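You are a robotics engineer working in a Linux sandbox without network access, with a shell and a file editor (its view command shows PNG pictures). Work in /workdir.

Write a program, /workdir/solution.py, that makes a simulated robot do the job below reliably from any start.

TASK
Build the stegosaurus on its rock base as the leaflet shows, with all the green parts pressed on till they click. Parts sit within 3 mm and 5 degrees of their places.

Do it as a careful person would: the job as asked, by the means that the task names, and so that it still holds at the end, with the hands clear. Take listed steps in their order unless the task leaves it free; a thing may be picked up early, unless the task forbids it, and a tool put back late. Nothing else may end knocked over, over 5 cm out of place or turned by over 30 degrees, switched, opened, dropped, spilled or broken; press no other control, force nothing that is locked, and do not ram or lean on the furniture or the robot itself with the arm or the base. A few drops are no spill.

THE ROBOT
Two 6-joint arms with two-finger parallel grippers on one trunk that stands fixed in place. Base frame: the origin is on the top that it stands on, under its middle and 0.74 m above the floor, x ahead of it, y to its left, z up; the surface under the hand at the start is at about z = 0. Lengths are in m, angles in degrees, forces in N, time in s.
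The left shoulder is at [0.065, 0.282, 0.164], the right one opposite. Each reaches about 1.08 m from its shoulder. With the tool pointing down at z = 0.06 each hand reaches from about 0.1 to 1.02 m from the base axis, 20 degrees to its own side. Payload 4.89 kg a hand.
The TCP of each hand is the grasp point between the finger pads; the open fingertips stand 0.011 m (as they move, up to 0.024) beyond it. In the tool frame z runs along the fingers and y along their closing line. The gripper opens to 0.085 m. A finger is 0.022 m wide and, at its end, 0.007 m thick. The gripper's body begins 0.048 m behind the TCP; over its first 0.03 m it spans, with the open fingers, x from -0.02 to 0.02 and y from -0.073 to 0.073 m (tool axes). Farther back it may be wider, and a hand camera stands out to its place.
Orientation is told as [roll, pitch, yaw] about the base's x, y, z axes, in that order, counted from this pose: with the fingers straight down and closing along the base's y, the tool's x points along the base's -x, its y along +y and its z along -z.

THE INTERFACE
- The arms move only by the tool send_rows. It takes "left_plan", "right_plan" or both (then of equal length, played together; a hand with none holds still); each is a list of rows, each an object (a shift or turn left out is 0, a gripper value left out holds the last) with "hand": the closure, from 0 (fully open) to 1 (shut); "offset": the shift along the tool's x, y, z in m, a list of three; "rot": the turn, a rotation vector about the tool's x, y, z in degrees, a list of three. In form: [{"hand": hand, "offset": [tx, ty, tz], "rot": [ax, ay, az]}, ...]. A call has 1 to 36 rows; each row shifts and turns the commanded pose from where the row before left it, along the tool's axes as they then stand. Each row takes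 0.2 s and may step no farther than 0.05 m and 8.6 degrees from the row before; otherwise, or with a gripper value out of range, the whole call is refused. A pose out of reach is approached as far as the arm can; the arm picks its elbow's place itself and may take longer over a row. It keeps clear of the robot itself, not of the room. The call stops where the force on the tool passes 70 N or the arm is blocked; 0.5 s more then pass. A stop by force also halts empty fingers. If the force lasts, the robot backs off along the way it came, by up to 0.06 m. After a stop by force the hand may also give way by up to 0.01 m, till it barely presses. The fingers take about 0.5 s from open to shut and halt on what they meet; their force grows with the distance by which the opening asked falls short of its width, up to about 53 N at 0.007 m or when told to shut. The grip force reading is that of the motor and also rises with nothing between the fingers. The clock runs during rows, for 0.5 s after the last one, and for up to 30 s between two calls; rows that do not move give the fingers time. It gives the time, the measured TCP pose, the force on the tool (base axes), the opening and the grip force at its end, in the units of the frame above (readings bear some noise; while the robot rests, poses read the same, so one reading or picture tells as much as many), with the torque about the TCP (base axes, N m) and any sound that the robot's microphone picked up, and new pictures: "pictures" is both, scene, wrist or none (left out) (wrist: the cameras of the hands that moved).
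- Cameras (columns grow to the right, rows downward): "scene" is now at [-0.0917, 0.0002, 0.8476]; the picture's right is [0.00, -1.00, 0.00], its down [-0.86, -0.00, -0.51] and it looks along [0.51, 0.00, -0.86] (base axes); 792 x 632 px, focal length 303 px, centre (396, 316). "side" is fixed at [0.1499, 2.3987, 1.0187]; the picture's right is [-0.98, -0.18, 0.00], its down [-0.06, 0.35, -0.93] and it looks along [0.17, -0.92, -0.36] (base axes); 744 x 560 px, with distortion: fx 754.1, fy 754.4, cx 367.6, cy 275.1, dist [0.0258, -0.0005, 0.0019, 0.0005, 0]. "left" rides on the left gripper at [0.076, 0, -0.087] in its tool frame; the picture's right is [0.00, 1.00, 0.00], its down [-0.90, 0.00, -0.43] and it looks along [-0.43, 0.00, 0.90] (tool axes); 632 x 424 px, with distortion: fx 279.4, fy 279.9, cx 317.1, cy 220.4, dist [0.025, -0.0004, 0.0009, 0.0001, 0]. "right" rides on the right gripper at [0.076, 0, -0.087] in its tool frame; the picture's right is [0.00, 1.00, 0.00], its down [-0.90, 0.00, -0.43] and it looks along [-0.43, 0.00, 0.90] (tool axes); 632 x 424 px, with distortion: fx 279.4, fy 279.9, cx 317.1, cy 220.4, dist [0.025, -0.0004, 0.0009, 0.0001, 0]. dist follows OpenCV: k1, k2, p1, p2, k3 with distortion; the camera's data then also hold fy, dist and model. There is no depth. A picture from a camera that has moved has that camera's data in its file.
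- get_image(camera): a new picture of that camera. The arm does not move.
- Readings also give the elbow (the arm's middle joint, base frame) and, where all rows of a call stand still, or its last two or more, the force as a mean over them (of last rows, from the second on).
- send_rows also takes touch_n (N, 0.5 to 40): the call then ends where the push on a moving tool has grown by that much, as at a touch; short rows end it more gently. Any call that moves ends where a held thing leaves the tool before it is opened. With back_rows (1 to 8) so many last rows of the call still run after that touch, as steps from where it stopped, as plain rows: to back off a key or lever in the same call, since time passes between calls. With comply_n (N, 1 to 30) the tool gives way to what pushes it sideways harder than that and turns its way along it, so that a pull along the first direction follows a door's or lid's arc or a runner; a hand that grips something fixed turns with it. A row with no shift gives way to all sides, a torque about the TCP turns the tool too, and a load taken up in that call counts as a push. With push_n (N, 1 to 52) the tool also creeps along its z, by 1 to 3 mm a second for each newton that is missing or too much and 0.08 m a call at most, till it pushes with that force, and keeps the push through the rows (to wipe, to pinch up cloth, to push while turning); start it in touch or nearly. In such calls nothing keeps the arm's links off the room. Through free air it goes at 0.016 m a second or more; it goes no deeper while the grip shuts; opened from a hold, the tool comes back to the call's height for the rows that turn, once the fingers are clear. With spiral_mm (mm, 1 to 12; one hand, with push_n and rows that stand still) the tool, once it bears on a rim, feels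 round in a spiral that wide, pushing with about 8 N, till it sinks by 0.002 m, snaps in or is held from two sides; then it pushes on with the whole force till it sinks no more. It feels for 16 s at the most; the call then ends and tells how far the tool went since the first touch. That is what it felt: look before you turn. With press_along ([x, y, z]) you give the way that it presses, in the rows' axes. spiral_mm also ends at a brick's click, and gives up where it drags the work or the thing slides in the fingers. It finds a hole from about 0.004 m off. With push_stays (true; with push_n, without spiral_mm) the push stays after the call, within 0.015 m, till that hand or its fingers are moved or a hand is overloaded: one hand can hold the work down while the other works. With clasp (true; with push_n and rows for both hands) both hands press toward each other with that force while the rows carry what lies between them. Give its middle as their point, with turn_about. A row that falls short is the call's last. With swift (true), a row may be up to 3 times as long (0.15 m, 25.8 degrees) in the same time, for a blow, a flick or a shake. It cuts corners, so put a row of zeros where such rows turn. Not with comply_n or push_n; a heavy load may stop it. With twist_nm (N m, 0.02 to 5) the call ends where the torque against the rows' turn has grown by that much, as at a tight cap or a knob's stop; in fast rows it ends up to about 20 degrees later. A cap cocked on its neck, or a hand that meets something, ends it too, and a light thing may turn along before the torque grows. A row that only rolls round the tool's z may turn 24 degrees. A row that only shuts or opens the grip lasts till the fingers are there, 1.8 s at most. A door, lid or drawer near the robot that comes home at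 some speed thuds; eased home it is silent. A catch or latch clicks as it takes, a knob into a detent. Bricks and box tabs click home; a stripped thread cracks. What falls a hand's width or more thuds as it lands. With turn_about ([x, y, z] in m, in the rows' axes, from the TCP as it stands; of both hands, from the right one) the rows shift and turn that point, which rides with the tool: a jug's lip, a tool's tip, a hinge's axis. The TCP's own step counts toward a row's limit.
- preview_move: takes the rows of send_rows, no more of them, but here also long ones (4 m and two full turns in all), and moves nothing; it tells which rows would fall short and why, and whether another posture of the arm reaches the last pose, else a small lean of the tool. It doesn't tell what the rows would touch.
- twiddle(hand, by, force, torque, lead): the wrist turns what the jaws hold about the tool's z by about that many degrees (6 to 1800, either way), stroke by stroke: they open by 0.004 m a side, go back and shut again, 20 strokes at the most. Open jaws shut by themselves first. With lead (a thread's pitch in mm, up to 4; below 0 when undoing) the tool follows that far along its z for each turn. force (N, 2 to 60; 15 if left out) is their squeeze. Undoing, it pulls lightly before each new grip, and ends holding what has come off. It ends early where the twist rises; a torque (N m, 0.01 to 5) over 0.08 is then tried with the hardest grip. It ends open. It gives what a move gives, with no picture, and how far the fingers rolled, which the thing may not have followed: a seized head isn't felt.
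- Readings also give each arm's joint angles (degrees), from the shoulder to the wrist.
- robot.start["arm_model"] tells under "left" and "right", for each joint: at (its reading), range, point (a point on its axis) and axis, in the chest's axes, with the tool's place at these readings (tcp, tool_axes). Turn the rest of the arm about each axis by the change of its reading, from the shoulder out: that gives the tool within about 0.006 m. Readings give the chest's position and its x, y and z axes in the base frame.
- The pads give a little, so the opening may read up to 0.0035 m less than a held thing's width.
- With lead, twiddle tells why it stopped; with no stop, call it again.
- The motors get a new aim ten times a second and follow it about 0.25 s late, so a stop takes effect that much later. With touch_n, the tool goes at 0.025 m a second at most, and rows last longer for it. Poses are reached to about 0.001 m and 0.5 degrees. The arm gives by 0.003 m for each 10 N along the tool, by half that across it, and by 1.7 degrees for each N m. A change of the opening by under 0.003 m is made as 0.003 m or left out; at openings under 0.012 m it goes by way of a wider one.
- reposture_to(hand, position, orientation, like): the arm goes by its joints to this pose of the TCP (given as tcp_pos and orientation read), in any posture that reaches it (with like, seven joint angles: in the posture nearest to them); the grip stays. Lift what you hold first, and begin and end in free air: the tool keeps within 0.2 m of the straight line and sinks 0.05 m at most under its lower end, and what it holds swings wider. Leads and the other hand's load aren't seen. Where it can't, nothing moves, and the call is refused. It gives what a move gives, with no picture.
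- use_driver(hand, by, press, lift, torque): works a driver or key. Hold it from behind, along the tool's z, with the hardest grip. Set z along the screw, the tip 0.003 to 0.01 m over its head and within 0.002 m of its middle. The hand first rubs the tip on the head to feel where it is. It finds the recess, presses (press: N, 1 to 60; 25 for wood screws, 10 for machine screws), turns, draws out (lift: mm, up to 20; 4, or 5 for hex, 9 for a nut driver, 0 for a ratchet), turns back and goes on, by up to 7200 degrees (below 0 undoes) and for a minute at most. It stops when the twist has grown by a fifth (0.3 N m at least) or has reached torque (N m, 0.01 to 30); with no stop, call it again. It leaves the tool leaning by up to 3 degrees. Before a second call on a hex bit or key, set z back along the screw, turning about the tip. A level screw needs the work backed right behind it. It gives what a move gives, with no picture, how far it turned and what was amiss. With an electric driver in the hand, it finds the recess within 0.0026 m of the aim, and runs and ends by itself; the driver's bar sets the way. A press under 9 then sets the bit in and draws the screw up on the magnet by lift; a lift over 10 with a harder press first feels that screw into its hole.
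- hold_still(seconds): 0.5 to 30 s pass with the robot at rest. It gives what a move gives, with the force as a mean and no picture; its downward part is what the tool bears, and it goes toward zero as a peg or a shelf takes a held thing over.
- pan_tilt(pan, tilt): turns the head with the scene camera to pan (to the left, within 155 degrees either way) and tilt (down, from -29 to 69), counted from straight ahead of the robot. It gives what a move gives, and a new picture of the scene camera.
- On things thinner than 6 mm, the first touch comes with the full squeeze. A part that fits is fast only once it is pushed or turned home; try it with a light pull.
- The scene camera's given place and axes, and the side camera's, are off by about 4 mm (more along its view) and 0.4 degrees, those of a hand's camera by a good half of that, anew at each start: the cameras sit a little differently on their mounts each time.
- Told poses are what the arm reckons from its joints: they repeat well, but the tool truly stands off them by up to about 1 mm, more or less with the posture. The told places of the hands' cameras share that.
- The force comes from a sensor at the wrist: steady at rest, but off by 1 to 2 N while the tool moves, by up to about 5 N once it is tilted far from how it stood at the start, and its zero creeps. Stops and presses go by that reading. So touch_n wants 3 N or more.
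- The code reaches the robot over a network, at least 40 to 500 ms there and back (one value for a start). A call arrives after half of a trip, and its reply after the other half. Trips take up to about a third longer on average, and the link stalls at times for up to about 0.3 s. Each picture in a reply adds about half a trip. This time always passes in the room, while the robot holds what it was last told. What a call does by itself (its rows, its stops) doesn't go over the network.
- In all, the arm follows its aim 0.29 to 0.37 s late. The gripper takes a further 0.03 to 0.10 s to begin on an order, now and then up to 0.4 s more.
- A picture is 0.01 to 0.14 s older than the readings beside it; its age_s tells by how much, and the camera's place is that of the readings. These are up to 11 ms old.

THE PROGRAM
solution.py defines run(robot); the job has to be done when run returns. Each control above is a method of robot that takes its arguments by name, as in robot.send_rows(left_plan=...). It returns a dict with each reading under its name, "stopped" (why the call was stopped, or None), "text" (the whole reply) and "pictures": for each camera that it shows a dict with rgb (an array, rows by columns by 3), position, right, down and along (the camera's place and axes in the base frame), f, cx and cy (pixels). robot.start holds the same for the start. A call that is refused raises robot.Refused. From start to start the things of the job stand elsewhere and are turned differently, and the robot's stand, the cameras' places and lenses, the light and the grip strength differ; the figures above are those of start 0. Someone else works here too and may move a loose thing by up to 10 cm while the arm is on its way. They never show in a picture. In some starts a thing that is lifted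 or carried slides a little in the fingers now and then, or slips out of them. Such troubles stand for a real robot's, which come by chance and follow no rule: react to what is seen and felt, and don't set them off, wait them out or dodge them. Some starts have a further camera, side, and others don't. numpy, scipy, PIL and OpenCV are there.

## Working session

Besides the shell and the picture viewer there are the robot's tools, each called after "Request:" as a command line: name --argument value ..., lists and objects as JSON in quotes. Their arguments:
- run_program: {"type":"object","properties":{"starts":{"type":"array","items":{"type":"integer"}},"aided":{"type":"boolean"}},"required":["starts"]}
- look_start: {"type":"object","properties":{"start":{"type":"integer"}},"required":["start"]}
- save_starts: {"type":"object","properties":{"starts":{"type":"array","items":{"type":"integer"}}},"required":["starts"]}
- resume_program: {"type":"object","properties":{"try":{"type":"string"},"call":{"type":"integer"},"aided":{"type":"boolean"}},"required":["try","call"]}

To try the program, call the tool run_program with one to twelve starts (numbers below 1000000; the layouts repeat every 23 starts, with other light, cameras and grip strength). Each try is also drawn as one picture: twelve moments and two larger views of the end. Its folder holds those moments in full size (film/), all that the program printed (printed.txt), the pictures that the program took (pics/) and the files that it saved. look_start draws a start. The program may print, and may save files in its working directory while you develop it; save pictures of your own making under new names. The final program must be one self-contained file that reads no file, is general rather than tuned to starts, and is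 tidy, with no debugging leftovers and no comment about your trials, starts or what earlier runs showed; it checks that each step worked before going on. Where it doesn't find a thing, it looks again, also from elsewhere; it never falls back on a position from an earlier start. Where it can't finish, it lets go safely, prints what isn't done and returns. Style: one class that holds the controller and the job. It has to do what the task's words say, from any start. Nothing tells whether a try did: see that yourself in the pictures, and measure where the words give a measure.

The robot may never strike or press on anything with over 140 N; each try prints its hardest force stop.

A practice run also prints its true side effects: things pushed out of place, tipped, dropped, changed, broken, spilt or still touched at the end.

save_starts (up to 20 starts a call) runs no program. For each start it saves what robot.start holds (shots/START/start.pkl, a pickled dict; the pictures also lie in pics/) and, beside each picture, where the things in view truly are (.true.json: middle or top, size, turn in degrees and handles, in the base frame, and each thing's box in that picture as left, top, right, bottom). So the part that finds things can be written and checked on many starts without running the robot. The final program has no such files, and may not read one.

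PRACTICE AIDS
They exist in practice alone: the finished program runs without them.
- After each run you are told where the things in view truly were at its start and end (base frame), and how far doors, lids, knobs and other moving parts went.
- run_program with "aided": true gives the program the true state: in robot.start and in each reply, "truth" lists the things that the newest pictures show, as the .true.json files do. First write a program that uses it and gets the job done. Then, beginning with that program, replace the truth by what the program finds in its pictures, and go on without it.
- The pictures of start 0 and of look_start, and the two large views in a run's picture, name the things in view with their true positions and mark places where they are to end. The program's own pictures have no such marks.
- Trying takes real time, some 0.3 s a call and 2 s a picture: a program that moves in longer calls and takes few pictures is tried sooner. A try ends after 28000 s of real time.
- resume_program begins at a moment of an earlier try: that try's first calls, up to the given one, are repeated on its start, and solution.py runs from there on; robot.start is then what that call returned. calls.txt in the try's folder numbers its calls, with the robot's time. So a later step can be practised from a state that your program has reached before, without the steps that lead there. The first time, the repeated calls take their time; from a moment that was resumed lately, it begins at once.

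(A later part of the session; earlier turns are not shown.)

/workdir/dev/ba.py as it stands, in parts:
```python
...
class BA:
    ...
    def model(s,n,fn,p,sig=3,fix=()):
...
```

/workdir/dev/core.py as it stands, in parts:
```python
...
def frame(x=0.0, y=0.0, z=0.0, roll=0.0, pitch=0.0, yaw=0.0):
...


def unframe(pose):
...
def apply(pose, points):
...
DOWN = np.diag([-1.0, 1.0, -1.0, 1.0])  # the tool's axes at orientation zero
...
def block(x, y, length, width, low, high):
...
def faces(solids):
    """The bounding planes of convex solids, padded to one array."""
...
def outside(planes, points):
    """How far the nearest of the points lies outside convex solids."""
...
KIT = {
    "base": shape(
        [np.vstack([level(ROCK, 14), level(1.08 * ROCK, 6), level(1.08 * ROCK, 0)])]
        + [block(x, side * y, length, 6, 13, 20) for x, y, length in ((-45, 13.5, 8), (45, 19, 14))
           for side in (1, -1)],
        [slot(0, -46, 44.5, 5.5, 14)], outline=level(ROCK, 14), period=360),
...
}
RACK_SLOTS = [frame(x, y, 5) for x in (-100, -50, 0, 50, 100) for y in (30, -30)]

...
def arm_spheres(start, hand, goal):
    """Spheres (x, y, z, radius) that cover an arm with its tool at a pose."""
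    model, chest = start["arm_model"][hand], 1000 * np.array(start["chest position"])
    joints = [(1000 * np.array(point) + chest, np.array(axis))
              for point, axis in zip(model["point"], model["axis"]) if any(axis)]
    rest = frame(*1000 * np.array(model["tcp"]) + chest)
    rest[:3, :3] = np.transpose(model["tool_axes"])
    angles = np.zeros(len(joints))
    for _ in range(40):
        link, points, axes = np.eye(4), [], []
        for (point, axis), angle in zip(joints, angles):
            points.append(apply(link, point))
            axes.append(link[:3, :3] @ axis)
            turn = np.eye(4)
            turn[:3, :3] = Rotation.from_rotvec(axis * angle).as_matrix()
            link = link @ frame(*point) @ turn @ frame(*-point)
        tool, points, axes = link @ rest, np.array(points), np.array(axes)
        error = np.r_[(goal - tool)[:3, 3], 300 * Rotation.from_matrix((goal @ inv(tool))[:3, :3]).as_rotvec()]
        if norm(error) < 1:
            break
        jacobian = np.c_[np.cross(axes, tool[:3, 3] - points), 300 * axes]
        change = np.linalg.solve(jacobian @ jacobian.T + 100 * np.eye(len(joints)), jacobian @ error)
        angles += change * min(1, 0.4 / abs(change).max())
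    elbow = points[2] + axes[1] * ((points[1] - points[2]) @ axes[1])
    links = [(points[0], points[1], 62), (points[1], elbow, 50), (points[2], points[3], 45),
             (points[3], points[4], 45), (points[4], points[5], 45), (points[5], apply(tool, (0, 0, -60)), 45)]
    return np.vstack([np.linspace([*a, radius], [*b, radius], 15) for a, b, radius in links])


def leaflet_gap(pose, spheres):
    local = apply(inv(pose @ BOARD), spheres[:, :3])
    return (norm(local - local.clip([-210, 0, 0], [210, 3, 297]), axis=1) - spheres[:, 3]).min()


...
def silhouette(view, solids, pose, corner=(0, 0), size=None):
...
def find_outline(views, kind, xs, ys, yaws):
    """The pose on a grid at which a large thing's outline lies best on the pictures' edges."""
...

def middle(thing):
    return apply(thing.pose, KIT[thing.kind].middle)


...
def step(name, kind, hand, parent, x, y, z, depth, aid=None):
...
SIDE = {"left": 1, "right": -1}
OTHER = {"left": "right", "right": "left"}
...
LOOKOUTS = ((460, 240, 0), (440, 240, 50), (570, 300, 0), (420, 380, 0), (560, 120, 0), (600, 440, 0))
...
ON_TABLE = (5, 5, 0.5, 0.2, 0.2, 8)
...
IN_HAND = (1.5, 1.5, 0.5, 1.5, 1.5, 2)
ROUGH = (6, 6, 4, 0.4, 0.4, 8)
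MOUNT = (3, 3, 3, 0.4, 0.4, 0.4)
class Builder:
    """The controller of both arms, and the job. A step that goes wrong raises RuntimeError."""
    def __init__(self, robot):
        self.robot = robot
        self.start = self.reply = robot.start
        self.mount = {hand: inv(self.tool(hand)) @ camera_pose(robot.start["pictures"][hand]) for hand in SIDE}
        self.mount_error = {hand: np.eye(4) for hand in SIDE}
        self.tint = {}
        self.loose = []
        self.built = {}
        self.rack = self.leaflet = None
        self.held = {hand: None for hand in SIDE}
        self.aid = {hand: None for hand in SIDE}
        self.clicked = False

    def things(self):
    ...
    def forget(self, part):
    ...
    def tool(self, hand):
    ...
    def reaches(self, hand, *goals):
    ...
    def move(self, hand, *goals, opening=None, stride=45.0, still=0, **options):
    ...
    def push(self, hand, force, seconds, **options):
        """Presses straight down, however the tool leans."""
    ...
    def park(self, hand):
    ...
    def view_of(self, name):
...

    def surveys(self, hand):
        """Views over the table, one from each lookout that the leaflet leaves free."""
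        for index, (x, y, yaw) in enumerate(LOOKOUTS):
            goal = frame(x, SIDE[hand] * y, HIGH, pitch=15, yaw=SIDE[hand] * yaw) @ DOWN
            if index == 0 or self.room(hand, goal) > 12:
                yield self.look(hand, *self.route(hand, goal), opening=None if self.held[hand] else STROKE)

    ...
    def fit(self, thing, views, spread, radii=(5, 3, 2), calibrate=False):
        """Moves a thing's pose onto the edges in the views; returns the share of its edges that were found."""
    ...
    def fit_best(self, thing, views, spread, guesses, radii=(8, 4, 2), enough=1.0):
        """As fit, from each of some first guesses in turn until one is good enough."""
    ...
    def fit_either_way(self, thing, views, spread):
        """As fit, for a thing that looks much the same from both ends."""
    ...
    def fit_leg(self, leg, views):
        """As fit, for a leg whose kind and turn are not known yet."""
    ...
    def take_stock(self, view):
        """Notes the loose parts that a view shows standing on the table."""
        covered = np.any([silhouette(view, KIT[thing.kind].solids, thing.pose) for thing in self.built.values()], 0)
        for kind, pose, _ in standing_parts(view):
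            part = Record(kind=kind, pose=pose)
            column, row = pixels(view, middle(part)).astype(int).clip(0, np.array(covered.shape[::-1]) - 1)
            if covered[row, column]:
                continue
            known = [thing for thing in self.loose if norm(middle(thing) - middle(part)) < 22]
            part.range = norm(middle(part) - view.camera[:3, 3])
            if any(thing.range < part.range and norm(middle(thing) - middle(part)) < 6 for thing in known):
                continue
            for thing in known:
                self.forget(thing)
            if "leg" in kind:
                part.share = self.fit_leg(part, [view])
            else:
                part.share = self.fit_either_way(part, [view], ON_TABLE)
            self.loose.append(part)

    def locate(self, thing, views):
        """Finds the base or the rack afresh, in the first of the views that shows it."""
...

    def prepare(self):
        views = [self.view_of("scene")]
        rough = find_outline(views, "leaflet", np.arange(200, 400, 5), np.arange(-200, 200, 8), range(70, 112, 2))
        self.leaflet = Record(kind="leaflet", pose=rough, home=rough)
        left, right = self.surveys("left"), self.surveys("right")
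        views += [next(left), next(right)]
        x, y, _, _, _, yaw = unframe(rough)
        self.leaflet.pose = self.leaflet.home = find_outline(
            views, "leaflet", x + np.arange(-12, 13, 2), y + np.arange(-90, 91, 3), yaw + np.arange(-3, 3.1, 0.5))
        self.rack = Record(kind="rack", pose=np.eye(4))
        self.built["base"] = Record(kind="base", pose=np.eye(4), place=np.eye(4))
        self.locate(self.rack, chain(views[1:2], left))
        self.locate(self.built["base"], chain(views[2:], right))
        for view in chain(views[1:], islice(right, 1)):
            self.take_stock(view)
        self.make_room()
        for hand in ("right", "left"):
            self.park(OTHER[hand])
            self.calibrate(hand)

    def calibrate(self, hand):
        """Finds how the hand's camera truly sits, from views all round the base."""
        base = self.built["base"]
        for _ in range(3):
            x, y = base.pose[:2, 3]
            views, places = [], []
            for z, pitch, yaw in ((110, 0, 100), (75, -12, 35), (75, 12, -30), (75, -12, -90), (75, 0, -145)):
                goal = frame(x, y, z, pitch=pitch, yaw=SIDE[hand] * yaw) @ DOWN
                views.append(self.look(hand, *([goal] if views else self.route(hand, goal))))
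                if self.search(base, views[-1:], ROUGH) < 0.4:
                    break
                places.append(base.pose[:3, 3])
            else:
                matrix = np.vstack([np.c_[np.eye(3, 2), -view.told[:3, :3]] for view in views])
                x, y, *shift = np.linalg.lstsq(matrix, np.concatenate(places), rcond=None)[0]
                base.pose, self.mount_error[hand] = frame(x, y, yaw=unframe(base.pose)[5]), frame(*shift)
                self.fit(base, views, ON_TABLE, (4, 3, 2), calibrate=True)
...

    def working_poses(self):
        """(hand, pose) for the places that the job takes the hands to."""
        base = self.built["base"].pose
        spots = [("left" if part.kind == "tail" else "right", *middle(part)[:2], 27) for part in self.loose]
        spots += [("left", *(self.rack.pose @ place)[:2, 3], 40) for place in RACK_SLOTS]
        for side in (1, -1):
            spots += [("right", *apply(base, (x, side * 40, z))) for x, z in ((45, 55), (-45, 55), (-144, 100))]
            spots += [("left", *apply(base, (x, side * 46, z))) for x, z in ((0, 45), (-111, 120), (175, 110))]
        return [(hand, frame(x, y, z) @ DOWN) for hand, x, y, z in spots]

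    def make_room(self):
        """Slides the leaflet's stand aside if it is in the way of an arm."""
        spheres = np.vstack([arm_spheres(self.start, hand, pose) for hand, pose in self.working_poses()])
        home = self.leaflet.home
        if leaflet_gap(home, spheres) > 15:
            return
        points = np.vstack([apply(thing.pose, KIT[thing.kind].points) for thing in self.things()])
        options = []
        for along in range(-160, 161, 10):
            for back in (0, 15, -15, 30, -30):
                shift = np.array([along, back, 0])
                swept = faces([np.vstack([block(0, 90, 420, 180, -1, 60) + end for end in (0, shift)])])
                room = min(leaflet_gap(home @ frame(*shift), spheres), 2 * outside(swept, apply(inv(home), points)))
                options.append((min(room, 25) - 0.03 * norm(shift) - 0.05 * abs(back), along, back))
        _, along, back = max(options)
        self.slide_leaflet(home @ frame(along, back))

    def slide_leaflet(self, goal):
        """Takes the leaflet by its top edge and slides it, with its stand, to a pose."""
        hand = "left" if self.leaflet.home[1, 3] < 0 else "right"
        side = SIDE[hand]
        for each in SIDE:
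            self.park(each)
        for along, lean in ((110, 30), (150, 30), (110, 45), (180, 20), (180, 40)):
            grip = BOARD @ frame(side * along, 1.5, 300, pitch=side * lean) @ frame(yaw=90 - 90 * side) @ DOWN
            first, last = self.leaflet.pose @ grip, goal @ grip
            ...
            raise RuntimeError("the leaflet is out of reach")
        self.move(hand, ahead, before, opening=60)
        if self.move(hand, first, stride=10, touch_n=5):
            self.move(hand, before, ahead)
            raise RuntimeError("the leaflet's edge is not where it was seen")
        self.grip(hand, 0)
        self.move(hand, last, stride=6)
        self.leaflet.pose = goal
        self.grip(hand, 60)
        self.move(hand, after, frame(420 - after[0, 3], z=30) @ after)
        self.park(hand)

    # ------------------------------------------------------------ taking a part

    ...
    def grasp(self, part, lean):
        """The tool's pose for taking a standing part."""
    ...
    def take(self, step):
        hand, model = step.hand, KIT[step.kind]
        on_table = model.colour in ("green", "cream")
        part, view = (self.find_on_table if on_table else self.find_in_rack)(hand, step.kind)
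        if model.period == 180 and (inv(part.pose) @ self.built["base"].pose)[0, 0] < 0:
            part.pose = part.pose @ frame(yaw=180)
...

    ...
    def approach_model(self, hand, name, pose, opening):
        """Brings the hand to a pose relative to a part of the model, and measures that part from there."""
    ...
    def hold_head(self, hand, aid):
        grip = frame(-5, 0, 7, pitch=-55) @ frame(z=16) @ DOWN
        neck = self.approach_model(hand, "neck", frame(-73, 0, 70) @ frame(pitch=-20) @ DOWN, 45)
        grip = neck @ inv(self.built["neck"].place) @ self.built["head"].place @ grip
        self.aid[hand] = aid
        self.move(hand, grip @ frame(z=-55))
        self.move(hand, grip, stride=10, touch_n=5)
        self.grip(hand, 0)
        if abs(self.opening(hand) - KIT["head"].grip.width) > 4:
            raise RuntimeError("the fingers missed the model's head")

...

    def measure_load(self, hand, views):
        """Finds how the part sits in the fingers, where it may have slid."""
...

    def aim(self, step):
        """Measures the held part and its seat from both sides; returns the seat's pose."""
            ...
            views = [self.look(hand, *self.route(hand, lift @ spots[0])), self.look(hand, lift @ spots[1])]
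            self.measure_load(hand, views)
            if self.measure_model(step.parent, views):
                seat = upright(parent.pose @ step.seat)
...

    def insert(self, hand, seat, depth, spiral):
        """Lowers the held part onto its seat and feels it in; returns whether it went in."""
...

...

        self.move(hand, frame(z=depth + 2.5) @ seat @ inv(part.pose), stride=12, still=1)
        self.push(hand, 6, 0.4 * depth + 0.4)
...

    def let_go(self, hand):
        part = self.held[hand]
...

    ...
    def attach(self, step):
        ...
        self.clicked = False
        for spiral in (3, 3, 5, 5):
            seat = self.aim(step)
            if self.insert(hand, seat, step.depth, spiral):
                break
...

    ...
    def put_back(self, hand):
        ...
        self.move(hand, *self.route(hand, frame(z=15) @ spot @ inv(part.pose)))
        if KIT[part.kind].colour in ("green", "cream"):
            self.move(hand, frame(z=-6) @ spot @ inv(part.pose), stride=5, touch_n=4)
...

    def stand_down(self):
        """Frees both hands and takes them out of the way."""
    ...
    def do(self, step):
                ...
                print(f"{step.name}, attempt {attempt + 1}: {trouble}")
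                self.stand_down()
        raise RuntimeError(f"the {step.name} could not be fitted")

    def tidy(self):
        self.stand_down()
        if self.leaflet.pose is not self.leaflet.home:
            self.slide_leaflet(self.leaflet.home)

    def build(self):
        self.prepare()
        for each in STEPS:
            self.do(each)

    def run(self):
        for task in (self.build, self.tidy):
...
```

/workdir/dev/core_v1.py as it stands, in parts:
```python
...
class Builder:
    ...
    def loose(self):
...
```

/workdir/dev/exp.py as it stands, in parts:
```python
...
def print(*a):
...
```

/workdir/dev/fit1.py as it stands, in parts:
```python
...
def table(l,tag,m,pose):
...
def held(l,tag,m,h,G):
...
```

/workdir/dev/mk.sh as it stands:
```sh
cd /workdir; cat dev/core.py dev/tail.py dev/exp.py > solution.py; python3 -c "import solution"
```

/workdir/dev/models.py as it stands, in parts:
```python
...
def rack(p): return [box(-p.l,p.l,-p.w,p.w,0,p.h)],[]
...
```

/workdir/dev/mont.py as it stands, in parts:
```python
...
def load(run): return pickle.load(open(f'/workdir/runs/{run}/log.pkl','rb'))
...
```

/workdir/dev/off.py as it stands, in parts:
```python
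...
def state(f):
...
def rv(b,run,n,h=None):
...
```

```bash
cd /workdir; python3 - <<'E'
s=open('dev/core.py').read()
def rep(a,b,n=1):
    global s
    assert s.count(a)==n,(s.count(a),a)
    s=s.replace(a,b)
def between(a,b,new):
    global s
    i=s.index(a); j=s.index(b,i); s=s[:i]+new+s[j:]
# camera sphere
rep('''(points[5], apply(tool, (0, 0, -60)), 45)]
''','''(points[5], apply(tool, (0, 0, -60)), 45),
             (apply(tool, (0, 0, -95)), apply(tool, (70, 0, -95)), 38)]
''')
rep('''def leaflet_gap(pose, spheres):''','''def head_grip(lean):
    """The tool's pose, relative to the head, for holding the model by it."""
    return frame(-5, 0, 7, pitch=-lean) @ frame(z=16) @ DOWN


def leaflet_gap(pose, spheres):''')
rep('''def middle(thing):
''','''def from_table(kind):
    """Whether a kind of part is laid out on the table, not in the rack."""
    return KIT[kind].colour in ("green", "cream")


def middle(thing):
''')
rep('model.colour in ("green", "cream")','from_table(step.kind)')
rep('KIT[part.kind].colour in ("green", "cream")','from_table(part.kind)',2)
rep("RACK_SLOTS = [frame(x, y, 5)","RACK_SLOTS = [frame(x, y, 4.4)")
rep('''ROUGH = (6''','''SLID = (2, 1, 4, 2, 8, 8)
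ROUGH = (6''')
# stock
rep('''        covered = np.any([silhouette(view, KIT[thing.kind].solids, thing.pose) for thing in self.built.values()], 0)
''','''        covered = np.any([silhouette(view, KIT[thing.kind].solids, thing.pose)
                          for thing in (self.leaflet, *self.built.values())], 0)
''')
rep('''            for thing in known:
                self.forget(thing)
            if "leg" in kind:
                part.share = self.fit_leg(part, [view])
            else:
                part.share = self.fit_either_way(part, [view], ON_TABLE)
            self.loose.append(part)
''','''            for thing in known:
                self.forget(thing)
            part.share = self.fit_leg(part, [view]) if "leg" in kind else self.fit_either_way(part, [view], ON_TABLE)
            self.loose += [part] if part.share > 0.35 else known
''')
between('    def prepare(self):','    def calibrate','''    def find_leaflet(self):
        """Measures where the leaflet stands; returns each hand's view over the table."""
        self.move("left", pictures="scene")
        scene = self.view_of("scene")
        self.leaflet.pose = find_outline(
            [scene], "leaflet", np.arange(180, 420, 5), np.arange(-240, 241, 8), range(66, 116, 2))
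        views = {hand: next(self.surveys(hand)) for hand in SIDE}
        x, y, _, _, _, yaw = unframe(self.leaflet.pose)
        self.leaflet.pose = find_outline([scene, *views.values()], "leaflet", x + np.arange(-12, 13, 2),
                                         y + np.arange(-90, 91, 3), yaw + np.arange(-3, 3.1, 0.5))
        return views

    def prepare(self):
        views = self.find_leaflet()
        self.leaflet.home = self.leaflet.pose
        self.rack = Record(kind="rack", pose=np.eye(4))
        self.built["base"] = Record(kind="base", pose=np.eye(4), place=np.eye(4))
        self.locate(self.rack, chain([views["left"]], self.surveys("left", 1)))
        self.locate(self.built["base"], chain([views["right"]], self.surveys("right", 1)))
        for view in chain(views.values(), islice(self.surveys("right", 1), 1)):
            self.take_stock(view)
        self.make_room()
        for hand in ("right", "left"):
            self.park(OTHER[hand])
            self.calibrate(hand)

''')
rep('''    def surveys(self, hand):''','''    def surveys(self, hand, first=0):''')
rep("in enumerate(LOOKOUTS):","in enumerate(LOOKOUTS[first:], first):")
rep('''        self.rack = self.leaflet = None
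''','''        self.rack = None
        self.leaflet = Record(kind="leaflet", pose=None, home=None)
''')
between('    def working_poses(self):','    def slide_leaflet','''    def working_poses(self):
        """(hand, pose) for the places that the job takes the hands to."""
        base = self.built["base"].pose
        spots = [("left" if part.kind == "tail" else "right", *middle(part)[:2], 27) for part in self.loose]
        spots += [("left", *(self.rack.pose @ place)[:2, 3], 40) for place in RACK_SLOTS]
        for side in (1, -1):
            spots += [("right", *apply(base, (x, side * 40, z))) for x, z in ((45, 55), (-45, 55), (-144, 100))]
            spots += [("left", *apply(base, (x, side * 46, z))) for x, z in ((0, 45), (-111, 120), (175, 110))]
        holding = base @ frame(-144, 0, 79) @ head_grip(35) @ frame(z=-55)
        return [(hand, frame(x, y, z) @ DOWN) for hand, x, y, z in spots] + [("right", holding)]

    def better_place(self):
        """Where to slide the leaflet's stand if it is in the way of an arm, else None."""
        spheres = np.vstack([arm_spheres(self.start, hand, pose) for hand, pose in self.working_poses()])
        here = self.leaflet.pose
        gap = leaflet_gap(here, spheres)
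        if gap > 14:
            return None
        points = apply(inv(here), np.vstack([apply(thing.pose, KIT[thing.kind].points) for thing in self.things()]))
        options = []
        for along, back in product(range(-160, 161, 10), (0, 15, -15, 30, -30)):
            swept = faces([np.vstack([block(0, 90, 420, 180, -1, 60) + end for end in (0, (along, back, 0))])])
            room = min(leaflet_gap(here @ frame(along, back), spheres), 2 * outside(swept, points))
            options.append((min(room, 28) - 0.03 * np.hypot(along, back) - 0.05 * abs(back), room, along, back))
        _, room, along, back = max(options)
        return here @ frame(along, back) if room > gap + 8 else None

    def make_room(self):
        for _ in range(3):
            goal = self.better_place()
            if goal is None:
                return
            self.slide_leaflet(goal)

''')
between('        self.move(hand, ahead, before, opening=60)','    # ------------------------------------------------------------ taking','''        self.move(hand, ahead, before, opening=60)
        if not self.move(hand, first, stride=10, touch_n=5):
            self.grip(hand, 0)
            self.move(hand, last, stride=6)
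            self.leaflet.pose = goal
            self.grip(hand, 60)
        after = self.tool(hand) @ frame(z=-70)
        self.move(hand, after, frame(420 - after[0, 3], z=30) @ after)
        self.park(hand)
        self.find_leaflet()

''')
rep('hand = "left" if self.leaflet.home[1, 3] < 0 else "right"','hand = "left" if (self.leaflet.pose + goal)[1, 3] < 0 else "right"')
rep('''        if model.period == 180 and (inv''','''        if on_table and self.room(hand, self.grasp(part, 0)) < 5 and self.better_place() is not None:
            raise RuntimeError("the leaflet is in the way")
        if model.period == 180 and (inv''')
between('        grip = frame(-5, 0, 7, pitch=-55)','        self.aid[hand] = aid','''        neck = self.approach_model(hand, "neck", frame(-73, 0, 70) @ frame(pitch=-20) @ DOWN, 45)
        head = neck @ inv(self.built["neck"].place) @ self.built["head"].place
        for lean in (50, 45, 40, 35, 30):
            flatter = head @ head_grip(lean + 4)
            if self.room(hand, flatter @ frame(z=-55)) > 5 and self.reaches(hand, flatter @ frame(z=-55), flatter):
                break
        grip = head @ head_grip(lean)
''')
between('    def measure_load(self','    def aim(','''    def measure_load(self, hand, views, doubtful):
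        """Finds how the part sits in the fingers, where it may have slid."""
        part = self.held[hand]
        gripped = part.pose
        share, fitted = self.fit(part, views, IN_HAND), part.pose
        # Too little of a thin part shows between the fingers to search widely without cause.
        if share < 0.6 and (doubtful or from_table(part.kind)):
            guesses = [frame(z=z + 15, pitch=pitch) @ frame(z=-15) @ gripped
                       for pitch, z in product((0, 10, -10, 20, -20), (0, 4, 8))]
            if self.fit_best(part, views, SLID, guesses, enough=0.75) < max(0.6, share + 0.15):
                part.pose = fitted

''')
rep("    def aim(self, step):","    def aim(self, step, doubtful):")
rep("self.measure_load(hand, views)\n","self.measure_load(hand, views, doubtful)\n")
between('        self.move(hand, frame(z=depth + 2.5)','    def let_go','''        self.move(hand, frame(z=depth + 2.5) @ seat @ inv(part.pose), stride=12, still=1, touch_n=5)
        self.push(hand, 6, 0.4 * depth + 0.4)
        touch = gap()
        if touch < -4:
            raise RuntimeError(f"the {part.kind} met no seat")
        if 2.8 < touch < depth - 2.8:
            self.push(hand, 9, 1.6)
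        found = gap() <= 2.8 or self.push(hand, 8, 0.6, spiral_mm=spiral)
        if found and KIT[part.kind].colour == "green":
            if not self.clicked:
                self.push(hand, 26 if gap() <= 2.8 else 18, 2)
            return self.clicked or gap() < max(touch - 1, depth - 1.5)
        if found and gap() > 2.5:
            self.push(hand, 9, 1.6)
        if found and gap() < max(depth - 4, touch - depth + 2.5):
            return True
        if touch > depth + 1.5:
            part.pose = frame(z=touch - depth) @ part.pose
        return False

''')
rep('''        for spiral in (3, 3, 5, 5):
            seat = self.aim(step)
''','''        for spiral in (3, 4, 5, 6):
            seat = self.aim(step, spiral > 4)
''')
rep('''                self.stand_down()
        raise''','''                self.stand_down()
                self.make_room()
        raise''')
between('    def tidy(self):','    def build(','''    def tidy(self):
        """Takes the hands clear and sees that the leaflet stands where it stood."""
        self.stand_down()
        self.find_leaflet()
        for _ in range(3):
            error = unframe(inv(self.leaflet.home) @ self.leaflet.pose)
            if norm(error[:2]) < 20 and abs(error[5]) < 6:
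                return
            self.slide_leaflet(self.leaflet.home)

''')
open('dev/core.py','w').write(s)
E
sh dev/mk.sh; rm -f log.txt; cat > /tmp/t3.py <<'E'
import sys; sys.path.insert(0,'/workdir/dev')
from off import *
import glob,os
L=pickle.load(open('/workdir/dev/leaf.pkl','rb'))
for i in range(23):
    st=pickle.load(open('/workdir/shots/%d/start.pkl'%i,'rb')); b=Builder(Record(start=st)); t0=time.time()
    p=find_outline([b.view_of('scene')], "leaflet", np.arange(180, 420, 5), np.arange(-240, 241, 8), range(66, 116, 2))
    d=unframe(p)[[0,1,5]]-np.array(L[i],float)
    if abs(d).max()>8 or i==0: print(i,d,time.time()-t0)
for run in ('022_start19','022_start7','022_start12','022_start8','021_start0','018_start5'):
    i=int(run.split('start')[1]); st=pickle.load(open('/workdir/shots/%d/start.pkl'%i,'rb')); b=Builder(Record(start=st))
    b0=state(run+'/plaque'); b.leaflet.pose=b0.leaflet.home; b.rack=b0.rack; b.built=b0.built
    for n in (2,4,6): b.take_stock(rv(b,run,n))
    t0=time.time(); g=b.better_place()
    print(run,[(t.kind,*unframe(t.pose)[:2].round(),round(t.share,2)) for t in b.loose].__len__(),sorted(t.kind for t in b.loose),None if g is None else unframe(inv(b.leaflet.pose)@g)[:2],'%.1f s'%(time.time()-t0))
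E
python3 /tmp/t3.py
```

```text
0 [ 3. -5. -0.] 0.6041488647460938
1 [ -2.  -10.   -0.8] 0.5834064483642578
9 [ -2. -11.  -0.] 0.579291820526123
13 [ 0.  27.  -0.4] 0.5614826679229736
16 [ 5.  -9.  -1.2] 0.6121034622192383
18 [ 2.  13.   1.6] 0.574925422668457
20 [  1.  -12.   -1.6] 0.5942811965942383
022_start19 9 ['back', 'belly', 'head', 'neck', 'tail', 'thick leg', 'thick leg', 'thin leg', 'thin leg'] [100. -15.] 0.2 s
022_start7 9 ['back', 'belly', 'neck', 'tail', 'thick leg', 'thick leg', 'thin leg', 'thin leg', 'thin leg'] [100.   0.] 0.2 s
022_start12 9 ['back', 'belly', 'head', 'neck', 'tail', 'thick leg', 'thick leg', 'thin leg', 'thin leg'] [-60. -30.] 0.2 s
022_start8 9 ['back', 'belly', 'head', 'neck', 'tail', 'thick leg', 'thick leg', 'thin leg', 'thin leg'] None 0.1 s
021_start0 9 ['back', 'belly', 'head', 'head', 'neck', 'tail', 'thick leg', 'thin leg', 'thin leg'] None 0.1 s
018_start5 8 ['back', 'belly', 'head', 'neck', 'tail', 'thick leg', 'thin leg', 'thin leg'] None 0.1 s
```

```bash
cd /workdir && ls && wc -l dev/*.py solution.py
```

```text
dev
pics
runs
shots
solution.py
start0
    47 dev/arm.py
   133 dev/ba.py
  1213 dev/core.py
   680 dev/core_v1.py
     7 dev/exp.py
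    10 dev/exp2.py
    50 dev/exp_trial.py
    49 dev/fit1.py
    11 dev/fit2.py
    39 dev/fit3.py
    19 dev/fit4.py
    37 dev/leaf.py
    38 dev/lib0.py
    30 dev/lib1.py
    94 dev/models.py
    16 dev/mont.py
    24 dev/off.py
    58 dev/show.py
    20 dev/stat.py
    17 dev/sv.py
    50 dev/tail.py
  1270 solution.py
  3912 total
```

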